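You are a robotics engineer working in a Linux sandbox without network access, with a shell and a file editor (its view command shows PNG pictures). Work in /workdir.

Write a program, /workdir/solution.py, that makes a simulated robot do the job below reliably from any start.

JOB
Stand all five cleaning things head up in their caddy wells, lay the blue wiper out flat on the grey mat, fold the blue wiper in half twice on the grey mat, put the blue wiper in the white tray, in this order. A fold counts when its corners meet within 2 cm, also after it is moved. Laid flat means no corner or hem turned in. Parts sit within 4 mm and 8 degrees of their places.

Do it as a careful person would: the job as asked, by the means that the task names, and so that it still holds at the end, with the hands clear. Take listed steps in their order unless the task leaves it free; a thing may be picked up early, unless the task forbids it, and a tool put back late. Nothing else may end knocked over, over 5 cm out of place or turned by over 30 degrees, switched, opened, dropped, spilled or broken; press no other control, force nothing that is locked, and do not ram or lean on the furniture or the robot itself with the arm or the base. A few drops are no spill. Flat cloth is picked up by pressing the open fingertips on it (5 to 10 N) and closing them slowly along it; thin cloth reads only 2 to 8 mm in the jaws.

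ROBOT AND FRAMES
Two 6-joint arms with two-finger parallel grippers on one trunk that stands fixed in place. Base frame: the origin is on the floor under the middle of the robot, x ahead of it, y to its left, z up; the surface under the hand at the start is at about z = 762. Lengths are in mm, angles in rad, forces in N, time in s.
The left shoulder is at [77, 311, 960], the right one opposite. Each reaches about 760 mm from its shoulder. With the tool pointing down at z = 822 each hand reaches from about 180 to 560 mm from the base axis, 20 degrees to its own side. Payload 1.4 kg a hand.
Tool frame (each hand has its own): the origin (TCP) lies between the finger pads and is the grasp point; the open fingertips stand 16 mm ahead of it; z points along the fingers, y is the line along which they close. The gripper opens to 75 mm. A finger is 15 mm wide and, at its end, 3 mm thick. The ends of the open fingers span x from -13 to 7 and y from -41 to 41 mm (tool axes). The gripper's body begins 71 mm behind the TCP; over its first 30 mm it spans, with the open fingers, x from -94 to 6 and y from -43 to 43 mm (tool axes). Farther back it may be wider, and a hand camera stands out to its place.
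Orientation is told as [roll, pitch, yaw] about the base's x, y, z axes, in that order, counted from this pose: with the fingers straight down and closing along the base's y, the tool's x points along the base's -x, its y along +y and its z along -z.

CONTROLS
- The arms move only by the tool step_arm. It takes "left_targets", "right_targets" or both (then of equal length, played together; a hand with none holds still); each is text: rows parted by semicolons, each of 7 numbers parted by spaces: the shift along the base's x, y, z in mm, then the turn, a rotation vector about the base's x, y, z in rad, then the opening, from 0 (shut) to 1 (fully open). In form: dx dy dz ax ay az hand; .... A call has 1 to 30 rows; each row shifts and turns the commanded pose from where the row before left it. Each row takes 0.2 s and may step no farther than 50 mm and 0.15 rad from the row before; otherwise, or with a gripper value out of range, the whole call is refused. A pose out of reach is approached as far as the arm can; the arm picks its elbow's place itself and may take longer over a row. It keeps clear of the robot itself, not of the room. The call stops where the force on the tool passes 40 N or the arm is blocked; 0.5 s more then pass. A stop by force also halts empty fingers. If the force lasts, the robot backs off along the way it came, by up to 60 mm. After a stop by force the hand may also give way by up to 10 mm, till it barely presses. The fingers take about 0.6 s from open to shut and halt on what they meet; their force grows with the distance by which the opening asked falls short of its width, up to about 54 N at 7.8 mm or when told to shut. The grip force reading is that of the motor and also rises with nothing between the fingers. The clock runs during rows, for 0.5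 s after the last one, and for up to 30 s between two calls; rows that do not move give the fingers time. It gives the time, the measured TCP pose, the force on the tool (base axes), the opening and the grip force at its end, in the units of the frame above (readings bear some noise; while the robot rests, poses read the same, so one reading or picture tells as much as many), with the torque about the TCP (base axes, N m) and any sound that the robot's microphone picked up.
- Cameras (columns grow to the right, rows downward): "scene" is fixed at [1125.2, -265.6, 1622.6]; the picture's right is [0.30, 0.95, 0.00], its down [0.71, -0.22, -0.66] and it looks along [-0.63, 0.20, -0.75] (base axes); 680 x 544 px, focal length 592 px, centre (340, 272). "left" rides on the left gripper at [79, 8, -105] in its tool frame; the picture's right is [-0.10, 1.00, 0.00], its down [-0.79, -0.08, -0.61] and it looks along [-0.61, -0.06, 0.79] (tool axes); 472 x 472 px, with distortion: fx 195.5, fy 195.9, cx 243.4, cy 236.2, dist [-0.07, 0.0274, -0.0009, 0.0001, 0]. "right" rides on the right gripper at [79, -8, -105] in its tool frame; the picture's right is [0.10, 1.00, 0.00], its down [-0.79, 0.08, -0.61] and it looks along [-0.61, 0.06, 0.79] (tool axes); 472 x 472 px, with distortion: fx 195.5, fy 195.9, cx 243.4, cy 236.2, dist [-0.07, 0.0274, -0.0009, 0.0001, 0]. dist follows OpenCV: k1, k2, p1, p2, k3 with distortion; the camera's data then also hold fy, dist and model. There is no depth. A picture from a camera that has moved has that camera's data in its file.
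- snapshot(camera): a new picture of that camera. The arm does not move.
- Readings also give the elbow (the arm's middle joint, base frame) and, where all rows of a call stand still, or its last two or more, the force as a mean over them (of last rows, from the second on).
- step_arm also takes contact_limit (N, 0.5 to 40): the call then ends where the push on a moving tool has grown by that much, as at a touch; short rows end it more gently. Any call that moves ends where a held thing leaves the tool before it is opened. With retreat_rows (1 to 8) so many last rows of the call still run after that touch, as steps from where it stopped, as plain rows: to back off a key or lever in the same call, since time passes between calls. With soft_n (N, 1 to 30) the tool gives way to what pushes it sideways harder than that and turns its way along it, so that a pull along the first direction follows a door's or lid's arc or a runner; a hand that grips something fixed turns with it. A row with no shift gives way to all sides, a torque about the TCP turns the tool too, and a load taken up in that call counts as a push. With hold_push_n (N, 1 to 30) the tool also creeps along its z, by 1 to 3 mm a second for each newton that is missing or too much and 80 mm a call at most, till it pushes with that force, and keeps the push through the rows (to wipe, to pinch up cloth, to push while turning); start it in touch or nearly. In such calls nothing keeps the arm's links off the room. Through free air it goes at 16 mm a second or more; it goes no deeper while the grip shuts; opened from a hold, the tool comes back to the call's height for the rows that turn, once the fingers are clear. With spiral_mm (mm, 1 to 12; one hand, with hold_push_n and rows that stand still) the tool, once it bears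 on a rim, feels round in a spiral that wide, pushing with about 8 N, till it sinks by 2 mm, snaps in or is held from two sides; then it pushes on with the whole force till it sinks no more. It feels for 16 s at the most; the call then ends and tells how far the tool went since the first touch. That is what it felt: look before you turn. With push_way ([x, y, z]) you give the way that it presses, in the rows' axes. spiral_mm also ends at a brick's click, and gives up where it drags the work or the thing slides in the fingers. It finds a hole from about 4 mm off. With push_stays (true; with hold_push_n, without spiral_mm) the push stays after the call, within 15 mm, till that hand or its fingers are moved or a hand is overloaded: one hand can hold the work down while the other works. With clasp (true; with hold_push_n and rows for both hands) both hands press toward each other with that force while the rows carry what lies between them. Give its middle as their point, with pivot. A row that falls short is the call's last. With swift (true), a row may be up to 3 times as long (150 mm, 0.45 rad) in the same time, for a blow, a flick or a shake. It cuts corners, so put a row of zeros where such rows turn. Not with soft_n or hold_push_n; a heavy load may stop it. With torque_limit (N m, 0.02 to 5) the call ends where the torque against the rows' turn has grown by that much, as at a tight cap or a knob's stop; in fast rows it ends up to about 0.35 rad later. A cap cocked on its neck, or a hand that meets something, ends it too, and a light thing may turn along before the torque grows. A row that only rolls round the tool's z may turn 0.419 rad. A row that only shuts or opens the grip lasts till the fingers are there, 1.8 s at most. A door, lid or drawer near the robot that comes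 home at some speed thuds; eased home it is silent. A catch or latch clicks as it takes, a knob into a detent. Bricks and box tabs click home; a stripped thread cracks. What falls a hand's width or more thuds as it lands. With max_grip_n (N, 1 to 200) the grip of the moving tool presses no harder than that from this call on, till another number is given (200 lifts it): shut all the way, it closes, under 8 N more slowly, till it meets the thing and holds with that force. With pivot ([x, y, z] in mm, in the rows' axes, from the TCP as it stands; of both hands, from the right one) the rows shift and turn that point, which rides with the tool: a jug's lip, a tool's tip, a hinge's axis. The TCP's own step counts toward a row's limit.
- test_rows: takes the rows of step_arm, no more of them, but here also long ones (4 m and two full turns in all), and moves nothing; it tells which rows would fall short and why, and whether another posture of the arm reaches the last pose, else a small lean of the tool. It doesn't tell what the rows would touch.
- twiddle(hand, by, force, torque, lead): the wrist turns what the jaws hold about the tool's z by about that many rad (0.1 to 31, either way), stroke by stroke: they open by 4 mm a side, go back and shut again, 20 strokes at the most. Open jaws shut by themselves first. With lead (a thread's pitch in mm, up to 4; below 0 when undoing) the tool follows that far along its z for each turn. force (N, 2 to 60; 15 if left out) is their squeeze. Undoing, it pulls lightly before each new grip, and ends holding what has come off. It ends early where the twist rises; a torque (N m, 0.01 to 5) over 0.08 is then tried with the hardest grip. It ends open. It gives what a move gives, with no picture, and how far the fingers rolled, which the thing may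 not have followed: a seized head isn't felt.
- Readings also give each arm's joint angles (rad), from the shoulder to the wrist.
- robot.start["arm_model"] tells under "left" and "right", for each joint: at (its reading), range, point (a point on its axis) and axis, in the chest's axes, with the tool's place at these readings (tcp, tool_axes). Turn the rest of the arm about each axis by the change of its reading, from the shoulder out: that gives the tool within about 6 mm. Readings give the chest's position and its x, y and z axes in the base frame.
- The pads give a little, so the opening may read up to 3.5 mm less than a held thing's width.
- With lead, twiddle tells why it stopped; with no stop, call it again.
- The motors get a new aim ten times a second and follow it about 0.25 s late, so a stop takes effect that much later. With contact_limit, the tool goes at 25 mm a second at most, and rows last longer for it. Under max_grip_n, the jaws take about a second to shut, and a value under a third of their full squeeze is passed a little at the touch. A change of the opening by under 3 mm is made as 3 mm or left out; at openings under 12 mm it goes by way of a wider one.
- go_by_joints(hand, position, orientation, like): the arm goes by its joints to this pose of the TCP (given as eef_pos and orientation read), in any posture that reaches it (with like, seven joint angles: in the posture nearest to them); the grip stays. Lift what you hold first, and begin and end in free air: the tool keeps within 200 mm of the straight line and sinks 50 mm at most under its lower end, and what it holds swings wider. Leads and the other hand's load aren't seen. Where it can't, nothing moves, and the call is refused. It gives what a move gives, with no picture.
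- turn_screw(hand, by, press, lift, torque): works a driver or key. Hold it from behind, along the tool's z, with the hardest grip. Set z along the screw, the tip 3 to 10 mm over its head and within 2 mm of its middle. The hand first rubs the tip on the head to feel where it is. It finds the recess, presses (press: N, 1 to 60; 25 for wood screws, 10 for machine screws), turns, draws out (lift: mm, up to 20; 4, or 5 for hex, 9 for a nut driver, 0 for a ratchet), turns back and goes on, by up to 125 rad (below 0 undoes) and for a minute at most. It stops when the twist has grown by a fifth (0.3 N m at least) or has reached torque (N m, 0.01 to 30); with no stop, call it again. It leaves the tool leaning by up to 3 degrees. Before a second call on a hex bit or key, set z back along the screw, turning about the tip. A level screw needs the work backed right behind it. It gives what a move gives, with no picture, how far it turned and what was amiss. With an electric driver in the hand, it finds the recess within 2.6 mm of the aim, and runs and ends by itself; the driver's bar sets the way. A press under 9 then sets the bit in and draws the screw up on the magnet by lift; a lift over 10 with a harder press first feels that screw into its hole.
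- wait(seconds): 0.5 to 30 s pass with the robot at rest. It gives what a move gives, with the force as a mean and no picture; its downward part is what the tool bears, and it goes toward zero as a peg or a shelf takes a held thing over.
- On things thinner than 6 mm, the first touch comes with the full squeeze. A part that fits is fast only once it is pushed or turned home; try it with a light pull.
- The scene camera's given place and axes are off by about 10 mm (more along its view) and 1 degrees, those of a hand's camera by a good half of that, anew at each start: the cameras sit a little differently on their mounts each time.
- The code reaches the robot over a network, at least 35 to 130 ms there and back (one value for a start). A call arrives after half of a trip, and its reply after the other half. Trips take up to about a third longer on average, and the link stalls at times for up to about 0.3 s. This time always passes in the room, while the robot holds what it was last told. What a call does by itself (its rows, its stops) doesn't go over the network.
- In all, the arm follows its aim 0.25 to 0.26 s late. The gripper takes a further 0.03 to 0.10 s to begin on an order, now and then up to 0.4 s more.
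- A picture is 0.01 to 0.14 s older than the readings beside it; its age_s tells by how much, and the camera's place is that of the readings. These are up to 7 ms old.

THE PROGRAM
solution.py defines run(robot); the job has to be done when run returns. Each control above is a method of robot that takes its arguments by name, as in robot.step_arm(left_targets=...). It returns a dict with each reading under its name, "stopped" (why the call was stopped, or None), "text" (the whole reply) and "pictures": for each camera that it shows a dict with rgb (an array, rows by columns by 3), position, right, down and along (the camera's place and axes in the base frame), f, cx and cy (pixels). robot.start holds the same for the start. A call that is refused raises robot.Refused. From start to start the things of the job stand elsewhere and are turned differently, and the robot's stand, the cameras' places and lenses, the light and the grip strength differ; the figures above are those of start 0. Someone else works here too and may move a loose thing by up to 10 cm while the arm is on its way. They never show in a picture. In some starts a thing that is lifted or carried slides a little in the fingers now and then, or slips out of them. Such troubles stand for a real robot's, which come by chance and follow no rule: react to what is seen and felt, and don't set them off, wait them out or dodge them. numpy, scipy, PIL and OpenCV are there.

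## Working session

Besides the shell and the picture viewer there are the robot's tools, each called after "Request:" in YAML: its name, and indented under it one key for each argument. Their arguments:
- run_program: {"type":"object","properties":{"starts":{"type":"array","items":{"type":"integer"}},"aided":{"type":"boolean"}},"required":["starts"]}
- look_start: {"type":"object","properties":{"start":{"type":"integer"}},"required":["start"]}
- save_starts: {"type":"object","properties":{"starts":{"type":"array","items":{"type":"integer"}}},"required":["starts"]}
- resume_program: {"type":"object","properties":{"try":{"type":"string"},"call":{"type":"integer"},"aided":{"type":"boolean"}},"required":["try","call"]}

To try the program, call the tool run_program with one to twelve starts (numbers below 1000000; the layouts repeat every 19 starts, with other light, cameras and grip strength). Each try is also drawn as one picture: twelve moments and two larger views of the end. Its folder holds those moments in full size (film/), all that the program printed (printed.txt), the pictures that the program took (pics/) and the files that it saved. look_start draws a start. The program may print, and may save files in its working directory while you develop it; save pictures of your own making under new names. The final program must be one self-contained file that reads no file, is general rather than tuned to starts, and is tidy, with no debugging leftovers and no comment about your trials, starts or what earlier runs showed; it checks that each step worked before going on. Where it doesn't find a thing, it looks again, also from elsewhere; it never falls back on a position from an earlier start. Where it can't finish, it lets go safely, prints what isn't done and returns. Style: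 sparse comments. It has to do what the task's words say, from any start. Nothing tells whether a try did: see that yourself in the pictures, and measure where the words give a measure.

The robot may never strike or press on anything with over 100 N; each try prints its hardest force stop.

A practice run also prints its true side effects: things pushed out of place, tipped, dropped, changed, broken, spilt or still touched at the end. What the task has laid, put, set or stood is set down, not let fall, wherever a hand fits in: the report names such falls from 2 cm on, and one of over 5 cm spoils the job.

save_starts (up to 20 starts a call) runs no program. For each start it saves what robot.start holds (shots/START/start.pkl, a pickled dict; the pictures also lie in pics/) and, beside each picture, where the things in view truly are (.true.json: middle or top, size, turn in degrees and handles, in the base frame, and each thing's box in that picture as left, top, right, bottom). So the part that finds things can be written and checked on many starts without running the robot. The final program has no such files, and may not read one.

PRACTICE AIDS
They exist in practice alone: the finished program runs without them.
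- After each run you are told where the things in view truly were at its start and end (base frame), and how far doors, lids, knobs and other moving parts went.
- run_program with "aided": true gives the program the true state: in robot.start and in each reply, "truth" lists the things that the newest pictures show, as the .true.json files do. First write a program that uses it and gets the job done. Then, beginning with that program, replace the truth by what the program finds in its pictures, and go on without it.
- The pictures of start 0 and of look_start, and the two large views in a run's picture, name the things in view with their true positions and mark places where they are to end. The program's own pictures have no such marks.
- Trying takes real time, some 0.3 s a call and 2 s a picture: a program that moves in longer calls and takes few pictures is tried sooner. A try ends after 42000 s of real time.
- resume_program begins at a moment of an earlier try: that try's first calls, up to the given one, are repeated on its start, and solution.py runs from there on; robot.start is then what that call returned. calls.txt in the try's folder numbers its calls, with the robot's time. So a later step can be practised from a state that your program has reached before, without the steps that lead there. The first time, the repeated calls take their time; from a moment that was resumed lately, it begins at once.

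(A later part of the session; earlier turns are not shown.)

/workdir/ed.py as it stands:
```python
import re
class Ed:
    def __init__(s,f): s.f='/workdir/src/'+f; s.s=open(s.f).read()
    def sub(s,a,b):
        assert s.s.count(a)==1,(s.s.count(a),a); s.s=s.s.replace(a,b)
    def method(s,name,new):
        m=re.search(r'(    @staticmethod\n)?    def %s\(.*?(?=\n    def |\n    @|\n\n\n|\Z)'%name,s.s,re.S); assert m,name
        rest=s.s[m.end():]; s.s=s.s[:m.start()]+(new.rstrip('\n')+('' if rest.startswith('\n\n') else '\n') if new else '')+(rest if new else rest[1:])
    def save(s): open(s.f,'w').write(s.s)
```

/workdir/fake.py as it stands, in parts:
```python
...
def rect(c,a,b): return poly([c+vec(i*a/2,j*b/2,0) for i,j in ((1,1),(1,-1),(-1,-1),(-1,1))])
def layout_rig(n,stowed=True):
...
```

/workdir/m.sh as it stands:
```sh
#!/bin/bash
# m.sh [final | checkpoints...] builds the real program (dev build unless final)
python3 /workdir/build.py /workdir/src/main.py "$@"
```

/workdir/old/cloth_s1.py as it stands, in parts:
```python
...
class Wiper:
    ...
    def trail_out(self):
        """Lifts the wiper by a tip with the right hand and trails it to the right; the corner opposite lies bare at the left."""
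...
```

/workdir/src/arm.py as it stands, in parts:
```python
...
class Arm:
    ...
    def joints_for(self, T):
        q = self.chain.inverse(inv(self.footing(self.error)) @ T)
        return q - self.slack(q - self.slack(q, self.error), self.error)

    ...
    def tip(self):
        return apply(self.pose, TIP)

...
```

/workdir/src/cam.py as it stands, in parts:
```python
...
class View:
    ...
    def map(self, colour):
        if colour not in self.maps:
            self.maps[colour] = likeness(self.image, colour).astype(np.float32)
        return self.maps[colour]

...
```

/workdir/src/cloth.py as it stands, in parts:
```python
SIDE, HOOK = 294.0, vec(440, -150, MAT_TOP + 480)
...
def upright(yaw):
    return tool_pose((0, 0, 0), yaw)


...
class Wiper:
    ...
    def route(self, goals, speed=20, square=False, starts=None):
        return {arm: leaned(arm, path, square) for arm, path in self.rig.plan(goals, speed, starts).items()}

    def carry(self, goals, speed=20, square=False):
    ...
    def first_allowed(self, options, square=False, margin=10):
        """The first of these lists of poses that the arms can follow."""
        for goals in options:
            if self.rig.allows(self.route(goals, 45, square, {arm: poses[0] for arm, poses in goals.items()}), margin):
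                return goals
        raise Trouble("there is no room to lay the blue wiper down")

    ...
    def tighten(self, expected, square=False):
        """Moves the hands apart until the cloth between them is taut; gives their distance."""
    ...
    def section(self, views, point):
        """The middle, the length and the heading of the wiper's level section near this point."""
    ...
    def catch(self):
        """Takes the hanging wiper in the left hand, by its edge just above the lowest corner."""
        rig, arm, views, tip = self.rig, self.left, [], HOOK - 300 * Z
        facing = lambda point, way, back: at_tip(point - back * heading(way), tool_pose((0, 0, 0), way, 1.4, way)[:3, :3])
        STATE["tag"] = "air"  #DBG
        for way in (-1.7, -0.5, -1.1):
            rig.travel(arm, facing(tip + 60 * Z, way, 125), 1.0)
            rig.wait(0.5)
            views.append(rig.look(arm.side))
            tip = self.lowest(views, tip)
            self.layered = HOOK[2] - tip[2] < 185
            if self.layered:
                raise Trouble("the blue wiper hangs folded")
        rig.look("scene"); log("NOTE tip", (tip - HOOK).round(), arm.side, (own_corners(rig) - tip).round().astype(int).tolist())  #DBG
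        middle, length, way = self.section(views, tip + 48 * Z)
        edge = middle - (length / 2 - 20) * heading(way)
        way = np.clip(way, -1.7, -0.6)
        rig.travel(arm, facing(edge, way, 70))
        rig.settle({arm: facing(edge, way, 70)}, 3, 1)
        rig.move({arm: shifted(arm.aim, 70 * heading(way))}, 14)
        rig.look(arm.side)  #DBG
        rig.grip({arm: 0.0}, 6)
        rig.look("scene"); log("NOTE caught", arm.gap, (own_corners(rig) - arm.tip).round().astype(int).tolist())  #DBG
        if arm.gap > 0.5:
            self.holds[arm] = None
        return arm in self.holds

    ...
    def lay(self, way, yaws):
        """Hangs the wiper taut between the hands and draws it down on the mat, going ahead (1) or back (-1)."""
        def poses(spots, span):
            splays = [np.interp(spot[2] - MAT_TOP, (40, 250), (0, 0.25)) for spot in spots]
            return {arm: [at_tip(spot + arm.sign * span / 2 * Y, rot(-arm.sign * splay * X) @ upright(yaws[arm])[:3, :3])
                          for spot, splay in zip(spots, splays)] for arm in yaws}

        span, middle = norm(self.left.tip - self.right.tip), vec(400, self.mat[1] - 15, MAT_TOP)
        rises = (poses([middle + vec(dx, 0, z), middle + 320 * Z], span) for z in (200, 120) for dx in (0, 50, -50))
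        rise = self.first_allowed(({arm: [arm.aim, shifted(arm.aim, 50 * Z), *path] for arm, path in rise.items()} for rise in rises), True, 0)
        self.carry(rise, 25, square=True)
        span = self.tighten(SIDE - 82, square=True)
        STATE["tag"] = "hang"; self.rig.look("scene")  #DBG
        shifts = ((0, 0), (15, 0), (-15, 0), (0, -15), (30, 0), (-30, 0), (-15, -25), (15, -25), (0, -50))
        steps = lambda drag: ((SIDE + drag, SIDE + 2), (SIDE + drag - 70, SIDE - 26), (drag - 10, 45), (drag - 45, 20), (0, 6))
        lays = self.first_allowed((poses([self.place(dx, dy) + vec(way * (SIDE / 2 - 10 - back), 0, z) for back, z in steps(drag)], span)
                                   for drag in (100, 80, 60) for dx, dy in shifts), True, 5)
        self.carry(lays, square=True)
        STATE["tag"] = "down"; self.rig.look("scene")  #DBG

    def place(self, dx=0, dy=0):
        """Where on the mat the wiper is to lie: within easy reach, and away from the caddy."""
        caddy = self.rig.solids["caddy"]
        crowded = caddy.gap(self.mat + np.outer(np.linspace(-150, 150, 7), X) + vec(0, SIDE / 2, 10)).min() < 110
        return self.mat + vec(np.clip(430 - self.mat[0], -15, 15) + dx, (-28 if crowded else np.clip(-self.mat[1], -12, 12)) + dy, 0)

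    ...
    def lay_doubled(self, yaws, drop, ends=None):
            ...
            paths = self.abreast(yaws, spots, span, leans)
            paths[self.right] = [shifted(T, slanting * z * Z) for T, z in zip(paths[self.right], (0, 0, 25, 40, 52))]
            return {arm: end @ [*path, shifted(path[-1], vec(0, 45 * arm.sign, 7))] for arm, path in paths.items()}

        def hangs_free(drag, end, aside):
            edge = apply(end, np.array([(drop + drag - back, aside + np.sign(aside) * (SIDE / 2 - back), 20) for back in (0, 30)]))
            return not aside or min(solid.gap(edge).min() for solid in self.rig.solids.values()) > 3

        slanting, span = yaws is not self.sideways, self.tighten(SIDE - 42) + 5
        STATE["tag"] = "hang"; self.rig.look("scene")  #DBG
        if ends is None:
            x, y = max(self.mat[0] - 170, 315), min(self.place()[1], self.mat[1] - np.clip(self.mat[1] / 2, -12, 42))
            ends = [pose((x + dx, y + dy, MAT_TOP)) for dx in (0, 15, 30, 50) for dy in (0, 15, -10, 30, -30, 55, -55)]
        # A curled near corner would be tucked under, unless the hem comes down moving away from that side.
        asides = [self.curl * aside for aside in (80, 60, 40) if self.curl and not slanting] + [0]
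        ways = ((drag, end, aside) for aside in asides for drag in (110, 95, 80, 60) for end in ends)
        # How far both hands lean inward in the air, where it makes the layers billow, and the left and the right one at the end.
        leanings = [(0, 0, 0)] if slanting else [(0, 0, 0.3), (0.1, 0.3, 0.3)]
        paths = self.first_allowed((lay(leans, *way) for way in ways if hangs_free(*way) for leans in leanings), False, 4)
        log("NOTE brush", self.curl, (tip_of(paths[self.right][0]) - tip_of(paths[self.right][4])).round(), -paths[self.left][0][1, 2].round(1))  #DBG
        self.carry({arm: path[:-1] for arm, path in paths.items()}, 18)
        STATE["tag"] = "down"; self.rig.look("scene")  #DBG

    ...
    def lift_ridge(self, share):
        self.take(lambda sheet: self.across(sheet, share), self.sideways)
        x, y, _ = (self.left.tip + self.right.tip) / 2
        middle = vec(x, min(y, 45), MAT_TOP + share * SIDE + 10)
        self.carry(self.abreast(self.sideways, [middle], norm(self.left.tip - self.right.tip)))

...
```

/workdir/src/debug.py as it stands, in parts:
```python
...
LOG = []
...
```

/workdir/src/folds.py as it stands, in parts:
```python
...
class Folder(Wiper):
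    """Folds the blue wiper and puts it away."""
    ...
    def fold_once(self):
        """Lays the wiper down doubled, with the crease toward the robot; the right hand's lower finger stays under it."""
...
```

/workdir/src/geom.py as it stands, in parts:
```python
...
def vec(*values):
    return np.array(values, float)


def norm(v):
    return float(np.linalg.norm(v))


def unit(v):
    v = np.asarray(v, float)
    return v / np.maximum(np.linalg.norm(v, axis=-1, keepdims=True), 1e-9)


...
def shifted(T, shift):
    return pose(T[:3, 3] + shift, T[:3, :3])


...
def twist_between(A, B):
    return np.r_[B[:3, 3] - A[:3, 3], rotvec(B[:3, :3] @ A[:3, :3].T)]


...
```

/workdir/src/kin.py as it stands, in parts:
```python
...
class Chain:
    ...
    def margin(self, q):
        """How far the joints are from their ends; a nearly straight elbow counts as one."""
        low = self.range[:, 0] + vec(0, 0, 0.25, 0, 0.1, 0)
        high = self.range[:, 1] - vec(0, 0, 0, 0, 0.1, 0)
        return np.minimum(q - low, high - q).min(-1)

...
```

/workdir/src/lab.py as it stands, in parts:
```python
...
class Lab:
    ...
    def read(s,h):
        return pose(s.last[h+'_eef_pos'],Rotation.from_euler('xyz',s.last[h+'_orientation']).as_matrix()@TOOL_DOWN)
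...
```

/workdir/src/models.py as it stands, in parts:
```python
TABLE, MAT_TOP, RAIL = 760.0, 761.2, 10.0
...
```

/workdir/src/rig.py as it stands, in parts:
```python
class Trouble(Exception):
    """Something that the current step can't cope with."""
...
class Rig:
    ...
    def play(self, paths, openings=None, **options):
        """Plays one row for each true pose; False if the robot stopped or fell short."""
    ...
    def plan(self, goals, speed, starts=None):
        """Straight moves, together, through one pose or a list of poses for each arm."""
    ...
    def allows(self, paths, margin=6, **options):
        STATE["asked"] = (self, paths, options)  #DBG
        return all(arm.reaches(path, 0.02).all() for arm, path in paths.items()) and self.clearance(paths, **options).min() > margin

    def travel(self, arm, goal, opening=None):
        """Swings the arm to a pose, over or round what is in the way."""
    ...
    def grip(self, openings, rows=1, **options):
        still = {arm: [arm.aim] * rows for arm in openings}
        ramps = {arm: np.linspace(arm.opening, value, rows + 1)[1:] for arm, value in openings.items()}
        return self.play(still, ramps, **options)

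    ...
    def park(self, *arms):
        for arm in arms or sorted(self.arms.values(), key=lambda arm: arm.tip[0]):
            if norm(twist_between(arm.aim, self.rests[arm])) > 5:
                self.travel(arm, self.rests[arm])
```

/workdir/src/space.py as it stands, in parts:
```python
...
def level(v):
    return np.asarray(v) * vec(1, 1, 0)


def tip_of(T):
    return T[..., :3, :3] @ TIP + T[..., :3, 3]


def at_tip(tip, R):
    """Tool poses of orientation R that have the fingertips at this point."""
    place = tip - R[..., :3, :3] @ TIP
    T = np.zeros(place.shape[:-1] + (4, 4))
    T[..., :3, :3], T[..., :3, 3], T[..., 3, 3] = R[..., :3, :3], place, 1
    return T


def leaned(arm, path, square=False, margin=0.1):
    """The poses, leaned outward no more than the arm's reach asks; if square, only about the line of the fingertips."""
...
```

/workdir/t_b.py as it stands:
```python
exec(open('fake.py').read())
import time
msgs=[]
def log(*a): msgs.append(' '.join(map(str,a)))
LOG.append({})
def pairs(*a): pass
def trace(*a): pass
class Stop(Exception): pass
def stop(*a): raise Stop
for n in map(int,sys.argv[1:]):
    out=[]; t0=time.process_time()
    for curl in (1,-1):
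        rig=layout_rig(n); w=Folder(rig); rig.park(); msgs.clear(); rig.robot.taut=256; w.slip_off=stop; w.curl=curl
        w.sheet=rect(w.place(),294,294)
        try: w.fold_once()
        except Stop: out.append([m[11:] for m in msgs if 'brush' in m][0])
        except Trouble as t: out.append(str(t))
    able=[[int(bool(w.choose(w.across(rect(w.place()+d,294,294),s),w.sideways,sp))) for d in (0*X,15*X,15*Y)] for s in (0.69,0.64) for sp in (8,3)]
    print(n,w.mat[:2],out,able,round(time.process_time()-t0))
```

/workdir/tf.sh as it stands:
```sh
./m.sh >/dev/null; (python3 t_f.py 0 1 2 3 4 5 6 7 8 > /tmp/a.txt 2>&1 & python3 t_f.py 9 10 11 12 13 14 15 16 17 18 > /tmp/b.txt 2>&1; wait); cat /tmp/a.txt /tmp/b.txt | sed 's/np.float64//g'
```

```bash
cd /workdir && cat > t_23.py <<'E'
exec(open('fake.py').read())
LOG.append({})
def log(*a): pass
def pairs(*a): pass
def trace(*a): pass
class Stop(Exception): pass
for n in map(int,sys.argv[1:]):
    rig=layout_rig(n); w=Folder(rig); rig.park(); rig.robot.taut=256; w.sheet=rect(w.place(),294,294); carry=w.carry
    def c(goals,speed=20,square=False):
        if speed!=18: return carry(goals,speed,square)
        P=rig.plan(goals,speed); Q=w.route(goals,speed)
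        for a in P:
            ex=[round(norm(twist_between(p,q)[3:])*20) for p,q in zip(P[a],Q[a])]
            if max(ex): print(n,w.mat[:2],a.side[0],' '.join('%d:%d'%(tip_of(p)[2]-MAT_TOP,e) for p,e in zip(P[a],ex) if e), 'min',a.chain.margin(a.joints_for(Q[a])).min().round(2))
        raise Stop
    w.carry=c
    try: w.fold_once()
    except Stop: pass
E
python3 t_23.py $(seq 0 18); sed -n 39,54p src/space.py; grep -n "def margin" -A8 src/kin.py
```

```text
0 [455. -50.] r 152:1 150:2 148:2 146:3 145:4 143:5 141:6 140:7 134:6 128:5 123:4 117:2 112:1 min 0.21
0 [455. -50.] l 153:1 152:1 150:2 148:2 146:3 145:3 143:4 141:5 140:5 134:4 128:3 123:2 117:1 min 0.18
1 [ 455. -100.] r 150:1 148:1 146:2 145:3 143:4 141:5 140:5 134:4 128:3 123:2 117:1 min 0.2
1 [ 455. -100.] l 157:1 155:2 153:2 152:3 150:4 148:4 146:5 145:6 143:7 141:8 140:8 134:7 128:6 123:5 117:4 112:2 105:1 min 0.25
2 [405. -50.] r 150:1 148:2 147:3 145:3 144:4 142:6 141:7 140:7 134:6 128:5 123:4 117:2 112:1 min 0.21
2 [405. -50.] l 154:1 153:1 151:1 150:2 148:2 147:3 145:3 144:4 142:4 141:5 140:5 134:4 128:3 123:2 117:1 min 0.17
3 [405.  50.] r 147:1 146:2 144:4 142:6 141:7 140:7 134:7 128:6 123:4 117:3 112:2 105:1 52:4 46:8 40:12 34:8 29:4 min 0.08
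3 [405.  50.] l 151:1 149:1 147:2 146:2 144:3 143:3 141:4 140:4 134:4 128:3 123:1 min 0.2
4 [505.  50.] r 157:1 155:2 153:3 151:4 149:5 147:6 145:7 143:8 141:9 140:9 134:9 128:8 123:6 117:4 112:3 105:2 98:1 min 0.11
4 [505.  50.] l 157:1 155:1 153:2 151:2 149:3 147:3 145:4 143:5 141:6 140:6 134:5 128:4 123:3 117:1 min 0.21
5 [505.   0.] r 157:1 155:2 153:2 151:3 149:4 147:5 145:6 143:7 141:8 140:8 134:7 128:6 123:5 117:3 112:2 105:1 min 0.22
5 [505.   0.] l 157:1 155:2 153:2 151:3 149:3 147:4 145:5 143:6 141:7 140:7 134:6 128:5 123:4 117:2 112:1 min 0.25
6 [405.   0.] r 151:1 150:2 148:3 147:3 145:4 144:6 142:7 141:8 140:8 134:8 128:7 123:5 117:3 112:2 105:1 min 0.2
6 [405.   0.] l 154:1 153:1 151:2 150:2 148:3 147:3 145:4 144:5 142:5 141:6 140:6 134:6 128:5 123:3 117:2 112:1 min 0.17
7 [405. 100.] r 149:1 148:2 147:3 146:5 144:7 143:9 142:11 141:12 140:12 134:12 128:11 123:9 117:8 112:6 105:5 98:3 91:1 min 0.08
7 [405. 100.] l 150:1 148:1 147:1 146:2 145:2 143:3 142:3 141:4 140:4 134:4 128:3 123:1 min 0.19
8 [455.  50.] r 154:1 152:2 151:2 149:3 147:4 146:5 144:7 143:8 141:9 140:9 134:9 128:8 123:6 117:4 112:3 105:2 98:1 min 0.11
8 [455.  50.] l 154:1 152:1 151:2 149:2 147:3 146:3 144:4 143:5 141:6 140:6 134:5 128:4 123:3 117:1 min 0.19
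9 [455. 100.] r 148:1 147:3 145:5 144:6 142:8 141:9 140:10 134:9 128:8 123:7 117:5 112:4 105:2 98:1 min 0.06
9 [455. 100.] l 151:1 150:1 148:2 147:2 145:3 144:3 142:4 141:4 140:4 134:4 128:3 123:2 117:1 min 0.13
10 [455.   0.] r 152:1 151:2 149:3 147:3 146:4 144:6 143:7 141:8 140:8 134:8 128:7 123:5 117:3 112:2 105:1 min 0.2
10 [455.   0.] l 157:1 155:1 154:2 152:2 151:2 149:3 147:3 146:4 144:5 143:5 141:6 140:6 134:6 128:5 123:3 117:2 112:1 min 0.2
11 [405.   0.] r 151:1 150:2 148:3 147:3 145:4 144:6 142:7 141:8 140:8 134:7 128:6 123:5 117:3 112:2 105:1 min 0.2
11 [405.   0.] l 154:1 153:1 151:2 150:2 148:3 147:3 145:4 144:5 142:6 141:7 140:7 134:6 128:5 123:4 117:2 112:1 min 0.2
12 [405.  50.] r 152:1 151:2 149:2 147:3 146:4 144:5 143:6 141:7 140:8 134:7 128:6 123:5 117:3 112:2 105:1 59:4 52:9 46:13 40:13 34:12 29:8 24:4 min -0.03
12 [405.  50.] l 151:1 149:1 147:1 146:2 144:3 143:3 141:4 140:4 134:3 128:2 123:1 min 0.19
13 [505.   0.] r 157:1 155:2 153:2 151:3 149:4 147:5 145:6 143:7 141:8 140:8 134:7 128:6 123:5 117:3 112:2 105:1 min 0.22
13 [505.   0.] l 157:1 155:2 153:2 151:3 149:3 147:4 145:5 143:6 141:7 140:7 134:6 128:5 123:4 117:2 112:1 min 0.25
14 [405.  50.] r 152:1 151:2 149:2 147:3 146:4 144:5 143:6 141:7 140:8 134:7 128:6 123:5 117:3 112:2 105:1 59:4 52:9 46:13 40:13 34:12 29:8 24:4 min -0.03
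14 [405.  50.] l 151:1 149:1 147:1 146:2 144:3 143:3 141:4 140:4 134:3 128:2 123:1 min 0.19
15 [455.  50.] r 149:1 147:2 146:4 144:5 143:7 141:8 140:9 134:9 128:8 123:6 117:4 112:3 105:2 98:1 min 0.11
15 [455.  50.] l 154:1 152:1 151:2 149:2 147:3 146:3 144:4 143:5 141:6 140:6 134:5 128:4 123:3 117:1 min 0.2
16 [ 505. -100.] r 156:1 154:1 152:2 150:3 148:3 146:4 144:5 142:6 140:7 134:6 128:5 123:3 117:2 112:1 min 0.22
16 [ 505. -100.] l 156:2 154:3 152:4 150:5 148:6 146:7 144:8 142:9 140:9 134:9 128:8 123:7 117:5 112:4 105:3 98:1 min 0.17
17 [405. -50.] r 150:1 148:2 146:2 145:3 143:4 141:5 140:5 134:5 128:4 123:3 117:1 min 0.13
17 [405. -50.] l 155:1 153:1 152:2 150:2 148:3 146:3 145:4 143:5 141:6 140:6 134:5 128:4 123:3 117:2 112:1 min 0.18
18 [ 455. -100.] r 150:1 148:1 146:2 145:3 143:4 141:5 140:5 134:4 128:3 123:2 117:1 min 0.2
18 [ 455. -100.] l 157:1 155:2 153:2 152:3 150:4 148:4 146:5 145:6 143:7 141:8 140:8 134:7 128:6 123:5 117:4 112:3 105:1 min 0.25
def leaned(arm, path, square=False, margin=0.1):
    """The poses, leaned outward no more than the arm's reach asks; if square, only about the line of the fingertips."""
    path = np.reshape(path, (-1, 4, 4))
    tips = tip_of(path)
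    axes = -path[:, :3, 1] if square else np.cross(unit(level(tips - arm.chain.base)), Z)

    def by(leans):
        turned = Rotation.from_rotvec((axes * leans[..., None]).reshape(-1, 3)).as_matrix()
        return at_tip(tips, turned.reshape(leans.shape + (3, 3)) @ path[:, :3, :3])

    leans = np.arange(0, 1.5, 0.05)
    margins = arm.chain.margin(arm.joints_for(by(np.tile(leans[:, None], len(path)))))
    least = leans[(np.minimum(margins, margin) - leans[:, None] * 1e-3).argmax(0)]
    if len(path) > 2:
        least[:-1] = ndimage.uniform_filter1d(ndimage.maximum_filter1d(least, 3), 3)[:-1]
    return by(least)
73:    def margin(self, q):
74-        """How far the joints are from their ends; a nearly straight elbow counts as one."""
75-        low = self.range[:, 0] + vec(0, 0, 0.25, 0, 0.1, 0)
76-        high = self.range[:, 1] - vec(0, 0, 0, 0, 0.1, 0)
77-        return np.minimum(q - low, high - q).min(-1)
78-
79-    def loads(self, q):
80-        """Rough gravity torques on the joints, N m."""
81-        T, points, axes = self.frames(q)
```

```bash
cd /workdir && grep -n "square\|leaned(" src/*.py | grep -v "find_square\|lay_square\|least_squares\|exp_" | cut -c1-190
```

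```text
src/cloth.py:131:    def route(self, goals, speed=20, square=False, starts=None):
src/cloth.py:132:        return {arm: leaned(arm, path, square) for arm, path in self.rig.plan(goals, speed, starts).items()}
src/cloth.py:134:    def carry(self, goals, speed=20, square=False):
src/cloth.py:135:        paths = self.route(goals, speed, square)
src/cloth.py:149:    def first_allowed(self, options, square=False, margin=10):
src/cloth.py:152:            if self.rig.allows(self.route(goals, 45, square, {arm: poses[0] for arm, poses in goals.items()}), margin):
src/cloth.py:172:        self.rig.play({arm: leaned(arm, between(arm.aim, shifted(arm.aim, 60 * Z), 4)) for arm in arms}, openings)
src/cloth.py:191:    def tighten(self, expected, square=False):
src/cloth.py:195:            self.carry({arm: shifted(arm.aim, way * arm.sign * 8) for arm in self.holds}, square=square)
src/cloth.py:322:        self.carry(rise, 25, square=True)
src/cloth.py:323:        span = self.tighten(SIDE - 82, square=True)
src/cloth.py:329:        self.carry(lays, square=True)
src/cloth.py:378:            goals = (leaned(arm, at_tip(corner + vec(-20 if far else 75, 0, z), upright(0)))[0] for z in (60, 100, 140))
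src/cloth.py:399:        rig.travel(arm, leaned(arm, shifted(begin, 65 * Z))[0], 0.0)
src/cloth.py:406:        rig.play({arm: leaned(arm, path, True, 0.02)}, {arm: np.r_[[0] * 4, np.linspace(0, 1, 9), [1] * 5] * width / 75})
src/find.py:107:            rig.travel(arm, leaned(arm, place)[0])
src/folds.py:138:        rig.play({arm: leaned(arm, between(arm.aim, shifted(arm.aim, 30 * frame[:3, 1] + 12 * Z), 5))}, {arm: np.linspace(0.15, 0.7, 5)})
src/folds.py:207:        rig.play({arm: leaned(arm, between(down, out, 8))}, {arm: 0.35})
src/rig.py:131:            self.play({arm: leaned(arm, between(arm.aim, shifted(arm.aim, 60 * Z), 3))})
src/rig.py:138:        raised = lambda T, z, aside=0: leaned(arm, shifted(T, vec(0, aside * arm.sign, max(0, z - T[2, 3]))))[0]
src/space.py:4:    squares = (a ** 2).sum(-1)[..., None] + (b ** 2).sum(-1)[..., None, :] - 2 * a @ np.swapaxes(b, -1, -2)
src/space.py:5:    return (np.sqrt(np.maximum(squares, 0)) - ra[:, None] - rb).min((-1, -2))
src/space.py:39:def leaned(arm, path, square=False, margin=0.1):
src/space.py:40:    """The poses, leaned outward no more than the arm's reach asks; if square, only about the line of the fingertips."""
src/space.py:43:    axes = -path[:, :3, 1] if square else np.cross(unit(level(tips - arm.chain.base)), Z)
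src/stow.py:65:                rig.travel(arm, leaned(arm, tool_pose((x, y, z), yaw, lean, yaw))[0], 1.0)
src/stow.py:110:        rig.travel(arm, leaned(arm, shifted(goal(), max(high, near + 20) * Z))[0], min(1.0, (width + WIDER) / 75))
src/stow.py:113:        rig.move({arm: leaned(arm, shifted(goal(), near * Z), margin=0.03)}, 20)
src/stow.py:124:        # The jaws centre the thing and set it square to them.
src/stow.py:185:            rig.travel(arm, leaned(arm, shifted(before, (DEPTH + height) * Z), margin=0.04)[0])
src/stow.py:268:        self.rig.play({self.arm: leaned(self.arm, between(start, shifted(start, height * Z), 6), margin=0.03)})
```

```bash
cd /workdir && cat > /tmp/e.py <<'E'
from ed import Ed
e=Ed('space.py')
e.sub('def leaned(arm, path, square=False, margin=0.1):','def leaned(arm, path, about=None, margin=0.1):')
e.sub("reach asks; if square, only about the line of the fingertips.","reach asks; about one of the tool's axes, if that is given.")
e.sub('axes = -path[:, :3, 1] if square else np.cross(unit(level(tips - arm.chain.base)), Z)','axes = np.cross(unit(level(tips - arm.chain.base)), Z) if about is None else -path[:, :3, :3] @ about')
e.save()
e=Ed('cloth.py')
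e.sub('def route(self, goals, speed=20, square=False, starts=None):','def route(self, goals, speed=20, about=None, starts=None):')
e.sub('leaned(arm, path, square) for','leaned(arm, path, about) for')
e.sub('def carry(self, goals, speed=20, square=False):\n        paths = self.route(goals, speed, square)','def carry(self, goals, speed=20, about=None):\n        paths = self.route(goals, speed, about)')
e.method('first_allowed','''    def first_allowed(self, options, about=None, margin=10):
        """The first of these lists of poses that the arms can follow."""
        for goals in options:
            starts = {arm: poses[0] for arm, poses in goals.items()}
            if all(self.rig.allows(self.route(goals, speed, about, starts), margin) for speed in (45, 18)):
                return goals
        raise Trouble("there is no room to lay the blue wiper down")
''')
e.sub('def tighten(self, expected, square=False):','def tighten(self, expected, about):')
e.sub('for arm in self.holds}, square=square)','for arm in self.holds}, about=about)')
e.sub('for rise in rises), True, 0)','for rise in rises), Y, 0)')
e.sub('self.carry(rise, 25, square=True)','self.carry(rise, 25, Y)')
e.sub('SIDE - 82, square=True)','SIDE - 82, Y)')
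e.sub('for dx, dy in shifts), True, 5)','for dx, dy in shifts), Y, 5)')
e.sub('self.carry(lays, square=True)','self.carry(lays, about=Y)')
e.sub('leaned(arm, path, True, 0.02)','leaned(arm, path, Y, 0.02)')
e.sub('''        slanting, span = yaws is not self.sideways, self.tighten(SIDE - 42) + 5
''','''        slanting = yaws is not self.sideways
        about = None if slanting else X
        span = self.tighten(SIDE - 42, about) + 5
''')
e.sub('for leans in leanings), False, 4)','for leans in leanings), about, 4)')
e.sub('for arm, path in paths.items()}, 18)','for arm, path in paths.items()}, 18, about)')
e.sub('[middle], norm(self.left.tip - self.right.tip)))','[middle], norm(self.left.tip - self.right.tip)), about=X)')
e.save()
E
PYTHONPATH=. python3 /tmp/e.py && ./m.sh >/dev/null; sed -i 's/square=False/about=None/; s/speed,square)/speed,about)/; s/Q=w.route(goals,speed)/Q=w.route(goals,speed,about); print(n,"lean",-goals[w.left][0][1,2].round(1),"run",(tip_of(goals[w.left][0])-tip_of(goals[w.left][4])).round(),tip_of(goals[w.right][4]).round())/' t_23.py; sed -i "s/' '.join('%d:%d'%(tip_of(p)\[2\]-MAT_TOP,e) for p,e in zip(P\[a\],ex) if e)/max(ex),[e for p,e in zip(P[a],ex) if e and tip_of(p)[2]<MAT_TOP+80]/" t_23.py; python3 t_23.py $(seq 0 18)
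```

```text
0 lean -0.0 run [238.  48. 132.] [ 376. -163.  769.]
0 [455. -50.] r 7 [] min 0.21
0 [455. -50.] l 5 [] min 0.14
1 lean -0.0 run [242.  24. 132.] [ 363. -215.  769.]
1 [ 455. -100.] r 5 [] min 0.2
1 [ 455. -100.] l 9 [] min 0.22
2 lean -0.0 run [238.  48. 132.] [ 376. -163.  769.]
2 [405. -50.] r 7 [] min 0.21
2 [405. -50.] l 5 [] min 0.14
3 lean -0.0 run [242.  24. 132.] [363. -66. 769.]
3 [405.  50.] r 8 [1, 2, 3, 4, 4, 4, 3, 2, 1] min 0.1
3 [405.  50.] l 4 [] min 0.17
4 lean -0.0 run [242.  24. 132.] [388. -65. 769.]
4 [505.  50.] r 9 [] min 0.11
4 [505.  50.] l 6 [] min 0.2
5 lean -0.0 run [242.  24. 132.] [ 388. -115.  769.]
5 [505.   0.] r 8 [] min 0.22
5 [505.   0.] l 7 [] min 0.22
6 lean -0.0 run [242.  24. 132.] [ 388. -105.  769.]
6 [405.   0.] r 8 [] min 0.18
6 [405.   0.] l 7 [] min 0.17
7 lean -0.0 run [238.  48. 132.] [401. -14. 769.]
7 [405. 100.] r 13 [] min 0.12
7 [405. 100.] l 4 [] min 0.16
8 lean -0.0 run [242.  24. 132.] [388. -65. 769.]
8 [455.  50.] r 9 [] min 0.11
8 [455.  50.] l 6 [] min 0.19
9 lean -0.0 run [242.  24. 132.] [388. -16. 769.]
9 [455. 100.] r 11 [11, 11, 10, 10, 9, 9, 8, 8, 8, 8, 8, 8, 8] min 0.07
9 [455. 100.] l 5 [] min 0.16
10 lean -0.0 run [242.  24. 132.] [ 388. -105.  769.]
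10 [455.   0.] r 8 [] min 0.18
10 [455.   0.] l 7 [] min 0.2
11 lean -0.0 run [242.  24. 132.] [ 388. -115.  769.]
11 [405.   0.] r 8 [] min 0.2
11 [405.   0.] l 7 [] min 0.2
12 lean -0.0 run [242.  24. 132.] [363. -55. 769.]
12 [405.  50.] r 8 [4, 6, 6, 6, 6, 6, 6, 6, 5, 3, 1] min 0.1
12 [405.  50.] l 4 [] min 0.2
13 lean -0.0 run [242.  24. 132.] [ 388. -115.  769.]
13 [505.   0.] r 8 [] min 0.22
13 [505.   0.] l 7 [] min 0.22
14 lean -0.0 run [242.  24. 132.] [363. -55. 769.]
14 [405.  50.] r 8 [4, 6, 6, 6, 6, 6, 6, 6, 5, 3, 1] min 0.1
14 [405.  50.] l 4 [] min 0.2
15 lean -0.0 run [242.  24. 132.] [388. -66. 769.]
15 [455.  50.] r 9 [] min 0.11
15 [455.  50.] l 6 [] min 0.16
16 lean -0.0 run [242.  24. 132.] [ 388. -215.  769.]
16 [ 505. -100.] r 7 [] min 0.22
16 [ 505. -100.] l 11 [] min 0.27
17 lean -0.0 run [242.  24. 132.] [ 363. -155.  769.]
17 [405. -50.] r 6 [] min 0.22
17 [405. -50.] l 6 [] min 0.13
18 lean -0.0 run [242.  24. 132.] [ 363. -215.  769.]
18 [ 455. -100.] r 5 [] min 0.2
18 [ 455. -100.] l 9 [] min 0.23
```

```bash
cd /workdir; ./tf.sh | cut -c1-150 | grep -v " ok "; (python3 t_b.py 0 1 2 3 4 5 6 7 8 > /tmp/a.txt & python3 t_b.py 9 10 11 12 13 14 15 16 17 18 > /tmp/b.txt; wait); cat /tmp/a.txt /tmp/b.txt | cut -d'[' -f1-5; cat t_4.py; ls runs | tail -50 | tr '\n' ' '
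```

```text
0 [455. -50.] ['1 [222. 127. 132.] -0.0', '-1 [254. -30. 132.] -0.0'] 
1 [ 455. -100.] ['1 [234. 104. 132.] -0.0', '-1 [250. -55. 132.] -0.0'] 
2 [405. -50.] ['1 [234. 104. 132.] -0.0', '-1 [254. -30. 132.] -0.0'] 
3 [405.  50.] ['1 [234. 104. 132.] -0.0', '-1 [250. -55. 132.] -0.0'] 
4 [505.  50.] ['1 [243.  80. 132.] -0.0', '-1 [250. -55. 132.] -0.0'] 
5 [505.   0.] ['1 [234. 104. 132.] -0.0', '-1 [250. -55. 132.] -0.0'] 
6 [405.   0.] ['1 [222. 127. 132.] -0.0', '-1 [250. -55. 132.] -0.0'] 
7 [405. 100.] ['1 [222. 127. 132.] -0.0', '-1 [254. -30. 132.] -0.0'] 
8 [455.  50.] ['1 [234. 104. 132.] -0.0', '-1 [250. -55. 132.] -0.0'] 
9 [455. 100.] ['1 [234. 104. 132.] -0.0', '-1 [250. -55. 132.] -0.0'] 
10 [455.   0.] ['1 [234. 104. 132.] -0.0', '-1 [250. -55. 132.] -0.0'] 
11 [405.   0.] ['1 [234. 104. 132.] -0.0', '-1 [250. -55. 132.] -0.0'] 
12 [405.  50.] ['1 [238.  64. 132.] -0.0', '-1 [250. -55. 132.] -0.0'] 
13 [505.   0.] ['1 [234. 104. 132.] -0.0', '-1 [250. -55. 132.] -0.0'] 
14 [405.  50.] ['1 [204. 101. 132.] -0.0', '-1 [250. -55. 132.] -0.0'] 
15 [455.  50.] ['1 [234. 104. 132.] -0.0', '-1 [250. -55. 132.] -0.0'] 
16 [ 505. -100.] ['1 [234. 104. 132.] -0.0', '-1 [250. -55. 132.] -0.0'] 
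17 [405. -50.] ['1 [234. 104. 132.] -0.0', '-1 [250. -55. 132.] -0.0'] 
18 [ 455. -100.] ['1 [243.  80. 132.] -0.0', '-1 [250. -55. 132.] -0.0'] 
# slanting history: corner miss, gap, hang length, lowest-to-corner, catch-to-corner, span, next open
import sys,re,glob,numpy as np
for d in sorted(sum([glob.glob('runs/%s_*'%r) for r in sys.argv[1:]],[])):
    out=[]; cur=None; op=None
    for l in open(d+'/dbg.txt'):
        near=lambda:'%.0f'%np.linalg.norm(eval(l[l.index('[['):]),axis=1).min()
        if m:=re.search(r'SURVEY open ([\d.]+)',l):
            op=m[1]
            if cur: out.append(' '.join(cur)+' >'+op[1:]); cur=None
        elif m:=re.search(r'#(\d+)\] CHOICE drag \[\d\] \[(\d+)',l): cur=['#'+m[1],'m'+m[2]]
        elif cur is None: continue
        elif m:=re.search(r'lifted right GAP ([\d.]+)',l): cur.append('g'+m[1])
        elif m:=re.search(r'NOTE tip \[.*?(-\d+)\.\]',l): cur.append('L%s/%s'%(m[1][1:],near()))
        elif m:=re.search(r'NOTE caught ([-\d.]+)',l): cur.append('c%s/%s'%(near(),m[1]))
        elif m:=re.search(r'span (\d+)',l): cur.append('sp'+m[1])
        elif 'TROUBLE' in l: cur.append('!')
    print(d[14:],' | '.join(out))
121_start97 121_start99 122_start100 122_start111 122_start114 122_start115 122_start116 122_start118 122_start123 122_start125 122_start127 122_start129 122_start131 122_start132 123_start118 124_start118 125_start82 126_start102 127_start133 127_start136 127_start138 127_start139 127_start140 127_start141 127_start142 127_start143 127_start145 127_start147 127_start149 127_start151 128_start138 129_start138 130_start138 131_start138 132_start138 133_start138 134_start138 135_start152 135_start153 135_start154 135_start155 135_start156 135_start157 135_start158 135_start159 135_start160 135_start161 135_start162 135_start163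 136_start162 
```

```bash
cd /workdir && python3 t_4.py 127 135 | cut -c1-900; grep -h "TROUBLE" runs/135_*/dbg.txt runs/127_*/dbg.txt | sed 's/^\[[^]]*\] //' | cut -c1-45 | sort | uniq -c | sort -rn
```

```text
133 #221 m2 g1.9 L285/14 c56/2.2 sp279 >.49 | #263 m43 g2.2 L259/18 c68/0.0 L268/7 c54/1.9 sp262 >.42 | #323 m112 g2.2 L219/51 c58/2.2 sp209 ! >.22 | #370 m1 g1.9 L261/23 c72/2.2 sp263 >.41 | #414 m2 g1.9 L300/8 c15/8.5 sp299 >.71 | #569 m3 g1.9 L291/9 c60/1.5 sp303 >.69
136 #197 m3 g1.9 L309/8 c44/1.9 sp301 >.58
138 #189 m9 g1.8 ! >.27 | #210 m89 g1.8 L227/20 c63/1.8 sp222 ! >.24 | #253 m55 g2.1 L264/26 c77/1.8 sp273 >.46 | #299 m3 g2.1 L313/12 c66/2.1 sp314 >.51
139 #222 m28 g2.0 L297/19 c76/2.2 sp301 >.6
140 #229 m35 g1.6 L299/7 c54/1.9 sp292 >.52
141 #237 m4 g2.2 L293/13 c21/3.6 sp279 >.67 | #379 m4 g2.2 L313/8 c35/0.0 L319/11 c62/2.2 sp296 >.6 | #438 m12 g1.8 L295/11 c63/1.8 sp278 >.51 | #482 m2 g6.5 L321/9 c66/1.8 sp305 >.6
142 #189 m6 g2.0 L294/47 c66/2.2 sp276 >.52
143 #189 m28 g1.9 L311/18 c11/1.9 sp288 >.41 | #232 m3 g1.9 L319/13 c62/1.9 sp317 >.54
145 #221 m2 g2.2 L269/13 c78/1.6 sp262 >.64
147 #191 m4 g1.8 L314/11 c53/1.8 sp317 >.63 | #327 m3 g1.8 L310/18 c36/1.8 sp311 >.64
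149 #191 m33 g2.6 L277/21 c67/2.2 sp274 >.56 | #330 m1 g1.9 L318/17 c84/1.9 sp321 >.58 | #506 m4 g1.9 L333/8 c78/1.9 sp315 >.55 | #549 m2 g1.9 L330/19 c65/1.9 sp335 >.54
151 #321 m36 g2.1 L278/20 c49/1.8 sp255 >.38 | #365 m4 g1.8 L315/19 c25/2.1 sp293 >.63 | #600 m23 g1.9 L333/17 c53/1.6 sp298 >.62 | #830 m5 g1.6 L308/23 c80/1.6 sp292 >.64
152 #267 m0 g2.0 L268/20 c61/0.0 L289/8 c51/1.9 sp292 >.51 | #330 m3 g1.9 L297/7 c30/2.4 sp281 >.54 | #559 m3 g1.8 L325/27 c89/1.8 sp317 >.61 | #688 m5 g1.7 L337/6 c23/1.7 sp325 >.45 | #762 m7 g2.2 L298/22 c74/0.0 L318/6 c63/1.9 sp316 >.6 | #1086 m1 g1.8 L314/11 c42/0.0 L321/11 c47/1.6 sp315 >.59
153 #234 m5 g3.0 L272/22 c74/2.0 sp285 >.56 | #390 m1 g1.7 L329/16 c65/1.7 sp312 >.64
154 #189 m7 g1.9 L324/21 c43/0.0 L326/13 c36/0.0 L323/14 c50/0.0 L333/11 c14/2.3 sp295 >.38 | #285 m5 g1.9 L279/29 c87/1.9 sp262 >.63
155 #204 m9 g1.8 L313/21 c33/2.0 sp291 >.54 | #404 m5 g1.1 ! >.16 | #426 m86 ! >.15 | #427 m83 ! >.16 | #428 m85 ! >.15 | #429 m83 ! >.15 | #430 m84 ! >.15 | #431 m84 ! >.15 | #432 m84 ! >.15 | #433 m85 ! >.15 | #434 m85 ! >.15 | #435 m85 ! >.15 | #436 m85 ! >.15 | #437 m84 ! >.15 | #438 m84 ! >.15 | #439 m85 ! >.15 | #440 m85 ! >.15 | #441 m84 ! >.15 | #442 m85 ! >.15 | #443 m85 ! >.15 | #444 m84 ! >.15 | #445 m85 ! >.15 | #446 m85 ! >.15 | #447 m85 ! >.15 | #448 m85 ! >.15 | #449 m85 ! >.15 | #450 m85 ! >.15 | #451 m85 ! >.15 | #452 m85 ! >.15 | #453 m85 ! >.15 | #454 m85 ! >.15 | #455 m85 ! >.15 | #456 m84 ! >.15 | #457 m84 ! >.15 | #458 m85 ! >.15 | #459 m85 ! >.15 | #460 m85 ! >.15 | #461 m84 ! >.15 | #462 m85 ! >.15 | #463 m85 ! >.15 | #464 m85 ! >.15
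156 #204 m29 g2.2 L272/15 c65/1.6 sp292 >.55 | #362 m1 g3.1 L194/23 c88/2.2 ! >.2 | #397 m78 g8.3 L235/11 c41/0.0 L238/12 c58/1.8 sp216 ! >.3 | #458 m45 g2.0 L238/36 c67/8.3 sp221 ! >.25 | #500 m19 g2.5 L262/10 c65/1.6 sp262 >.32 | #542 m1 g2.2 L288/15 c58/6.3 sp252 >.44 | #584 m2 g2.3 L287/9 c68/2.3 sp272 >.46 | #683 m10 g1.8 L315/22 c19/0.0 L319/22 c41/2.2 sp300 >.56 | #745 m35 g2.3 L253/8 c14/2.7 sp220 ! >.29 | #788 m2 g2.5 L219/16 c70/2.0 sp222 ! >.23 | #833 m32 g3.2 ! >.16 | #858 m34 g2.0 L233/20 c63/2.0 ! >.19 | #896 m5 g2.2 L298/15 c58/0.0 L306/16 c59/0.0 L284/15 c59/1.6 sp299 >.51 | #975 m1 g2.0 L287/8 c53/2.0 sp284 >.35 | #1019 m79 g1.8 L254/12 c30/1.6 sp259 >.58 | #1063 m2 g2.0 L290/16 c38/2.2 sp291 >.49
157 #189 m2 g1.8 ! >.25 | #210 m102 g2.1 ! >.15 | #234 m3 g0.3 g2.1 L206/34 c49/1.8 ! >.23 | #280 m9 g1.5 ! >.23 | #303 m77 g1.8 L223/18 c78/1.8 sp202 ! >.25 | #344 m43 g1.8 L262/33 c65/1.5 sp258 >.65 | #532 m2 g1.2 ! >.24 | #554 m84 g2.4 L244/12 c57/2.1 sp251 >.39 | #638 m47 g1.8 L335/13 c61/1.8 sp310 >.61 | #813 m1 g7.5 L335/19 c78/2.1 sp316 >.6
158 #189 m25 g2.0 L291/14 c68/2.0 sp276 >.46 | #230 m131 g2.2 L223/9 c60/1.8 sp213 ! >.27 | #273 m65 g2.0 L344/7 c64/1.8 sp320 >.46 | #533 m16 g1.5 L310/16 c60/2.0 sp309 >.55 | #694 m6 g3.5 L277/15 c73/1.8 sp245 >.39 | #735 m143 g1.8 L227/22 c64/2.2 sp210 ! >.26 | #778 m23 g2.0 L306/26 c64/0.0 L310/22 c64/2.2 sp310 >.55
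159 #189 m37 g1.6 L298/9 c54/1.6 sp284 >.54
160 #204 m4 g2.2 L317/14 c67/1.8 sp283 >.6
161 #189 m0 g2.0 L299/10 c72/2.0 sp275 >.62
162 #189 m29 g1.9 L290/20 c70/1.6 sp279 >.63 | #374 m2 g2.5 L267/22 c114/1.8 sp249 >.4 | #444 m3 g1.7 L303/19 c82/1.8 sp290 >.64
163 #221 m30 g1.8 L289/12 c60/1.8 sp254 >.47 | #262 m133 g2.4 L233/8 c31/2.1 sp206 ! >.25 | #304 m10 g2.7 ! >.23 | #328 m13 g0.0 g1.8 L296/19 c16/1.8 sp277 >.46 | #588 m2 g1.8 L326/11 c44/31.8 sp286 >.66
     39 TROUBLE the right hand can't get at the blue 
      8 TROUBLE there is no room to lay the blue wipe
      8 TROUBLE SETBACK the first fold came out askew
      7 TROUBLE LATE
      6 TROUBLE SETBACK the second fold came out aske
      6 TROUBLE SETBACK the blue wiper doesn't lie fo
      4 TROUBLE there is no room to carry the blue wi
      4 TROUBLE there is no room for the left arm l r
      4 TROUBLE the flux pen isn't where it was seen 
      4 TROUBLE the blue wiper hangs folded l reach 0
      2 TROUBLE the left arm was stopped on its way l
      2 TROUBLE the hands can't get at the blue wiper
      2 TROUBLE the fingers don't hold the blue wiper
      1 TROUBLE the flux pen doesn't sit in the hand 
      1 TROUBLE the board brush has slipped out of th
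      1 TROUBLE SETBACK the finger doesn't get under 
      1 TROUBLE SETBACK the blue wiper could not be l
      1 TROUBLE END the blue wiper could not be laid 
```

```bash
cd /workdir && cat > /tmp/e.py <<'E'
from ed import Ed
e=Ed('cloth.py')
e.method('let_go','''    def trail_out(self, arm):
        def path(aside, ahead):
            spots = ((0, aside - 160, max(arm.tip[2] - MAT_TOP, 200)), (-20, aside - 70, 60), (-30, aside, 12))
            return {arm: [arm.aim] + [at_tip(self.place(x + ahead, y * arm.sign) + z * Z, upright(0)) for x, y, z in spots]}

        options = (path(aside, ahead) for ahead in (0, 50) for aside in (130, 90, 40))
        self.carry(self.first_allowed(options, margin=-3), 18)

    def let_go(self):
        """Clears one hand away and leaves the wiper to the other, which lays it down over the mat."""
        rig = self.rig
        first, last = sorted(rig.arms.values(), key=lambda arm: (arm in self.holds, arm.gap > 0.5, -arm.sign))
        for arm in (first, last):
            if arm in self.holds:
                with suppress(Trouble):
                    if arm is last and arm.gap > 0.5 and arm.tip[2] > MAT_TOP + 40:
                        self.trail_out(arm)
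                rig.grip({arm: 0.5}, 3)
                del self.holds[arm]
                with suppress(Trouble):
                    rig.play(self.route({arm: shifted(arm.aim, vec(0, 30 * arm.sign, 50))}, 15))
            with suppress(Trouble):
                rig.park(arm)
''')
e.sub('''            rig.travel(arm, facing(tip + 60 * Z, way, 125), 1.0)
''','''            rig.travel(arm, facing(vec(*tip[:2], min(tip[2] + 60, HOOK[2] - 190)), way, 125), 1.0)
''')
e.sub('''            self.layered = HOOK[2] - tip[2] < 185
            if self.layered:
                raise Trouble("the blue wiper hangs folded")
''','')
e.sub('''        middle, length, way = self.section(views, tip + 48 * Z)
''','''        self.layered = HOOK[2] - tip[2] < 185
        if HOOK[2] - tip[2] < 236:
            raise Trouble("the blue wiper hangs folded")
        middle, length, way = self.section(views, tip + 48 * Z)
''')
e.save()
E
PYTHONPATH=. python3 /tmp/e.py; grep -n "misfit\|SETBACK\|flaws" runs/135_start156/dbg.txt | grep -v SURVEY | cut -c1-150 | head -40; sed -n 1,40p dev.py
```

```text
135:[483 #283] NOTE flaws 21 9 [3. 1. 8. 2.] [2. 2. 9. 3.] [3.7 3.3 3.9 3.4] true [4. 7. 9. 4.]
142:[527 #303] NOTE flaws 10 6 [5. 1. 6. 2.] [5. 1. 6. 0.] [3.6 3.4 3.8 3.2] true [4. 7. 7. 7.]
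154:[570 #329] NOTE misfit 5 5 [8. 2. 2. 2.] True [ 406. -106.  794.] 0.08
168:[635 #360] NOTE misfit 49 19 [ 0.  2.  8. 11.] True
170:[635 #360] TROUBLE SETBACK the second fold came out askew r reach 0.20 0/18 j3 beam 163 room 140 alcohol dispenser apart 300
import pickle,sys,glob,os,json
for f in open('/workdir/parts.txt').read().split(): exec(open(f'/workdir/src/{f}.py').read())
np.set_printoptions(precision=2,suppress=True,linewidth=170)
def save(name,im): cv2.imwrite('/workdir/v/'+name+'.png',np.ascontiguousarray(im[...,::-1]) if im.ndim==3 else im)
def grid(ims,nc):
    H=max(i.shape[0] for i in ims);W=max(i.shape[1] for i in ims); nr=(len(ims)+nc-1)//nc
    M=np.zeros((nr*H,nc*W,3),np.uint8)
    for k,im in enumerate(ims):
        if im.ndim==2: im=np.dstack([im]*3)
        M[k//nc*H:k//nc*H+im.shape[0],k%nc*W:k%nc*W+im.shape[1]]=im
    return M
def dots(im,px,col,s=1,r=1):
    for p in np.asarray(px).reshape(-1,2):
        if np.abs(p).max()<5000: cv2.circle(im,(int(round((p[0]+.5)*s-.5)),int(round((p[1]+.5)*s-.5))),r,col,-1)
def up(im,s): return cv2.resize(im,None,fx=s,fy=s,interpolation=cv2.INTER_CUBIC)
def truth_pose(t):
    n=t['name']; c=np.array(t['centre']); L=t['size'][2]; yaw=np.radians(t['yaw'])
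    R=rot(yaw*Z)
    if t['tilt']>45: R=R@rot(np.pi/2*X)
    return pose(c-R[:,2]*L/2,R)
def tdict(tr): return {t['name'].replace('cleaning gel','gel'):t for t in tr}
def outline_im(v,bodies,s=3,reach=2,box=None,others=()):
    im=up(np.clip(v.image,0,255).astype(np.uint8),s); allp=[]
    for b in bodies:
        p=b.shape.outline(apply(inv(b.pose),v.eye))[0]; w=apply(b.pose,p); w=w[~hidden(w,v.eye,[x for x in (*bodies,*others) if x.shape.length>3])]
        px=v.project(w); px=px[v.shows(px)]; allp.append(px); dots(im,px,(255,0,0),s)
        m=match_outline(v,b,reach,[x for x in (*bodies,*others) if x.shape.length>3])
        if m is not None: dots(im,m[1],(0,255,0),s)
    if box=='auto':
        a=np.concatenate(allp)
        if len(a): lo=np.maximum(a.min(0)-12,0).astype(int); hi=(a.max(0)+12).astype(int); im=im[lo[1]*s:hi[1]*s,lo[0]*s:hi[0]*s]
    return im
def load_run(d):
    D=pickle.load(open(d+'/log.pkl','rb'))
    files={}
    for f in sorted(glob.glob(d+'/pics/*.png'),key=lambda f:int(os.path.basename(f).split('_')[0])):
        b=os.path.basename(f)
        if not b.startswith('000'): files.setdefault(b.split('_')[1][:-4],[]).append(f)
    cnt={}
    for e in D['log']:
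```

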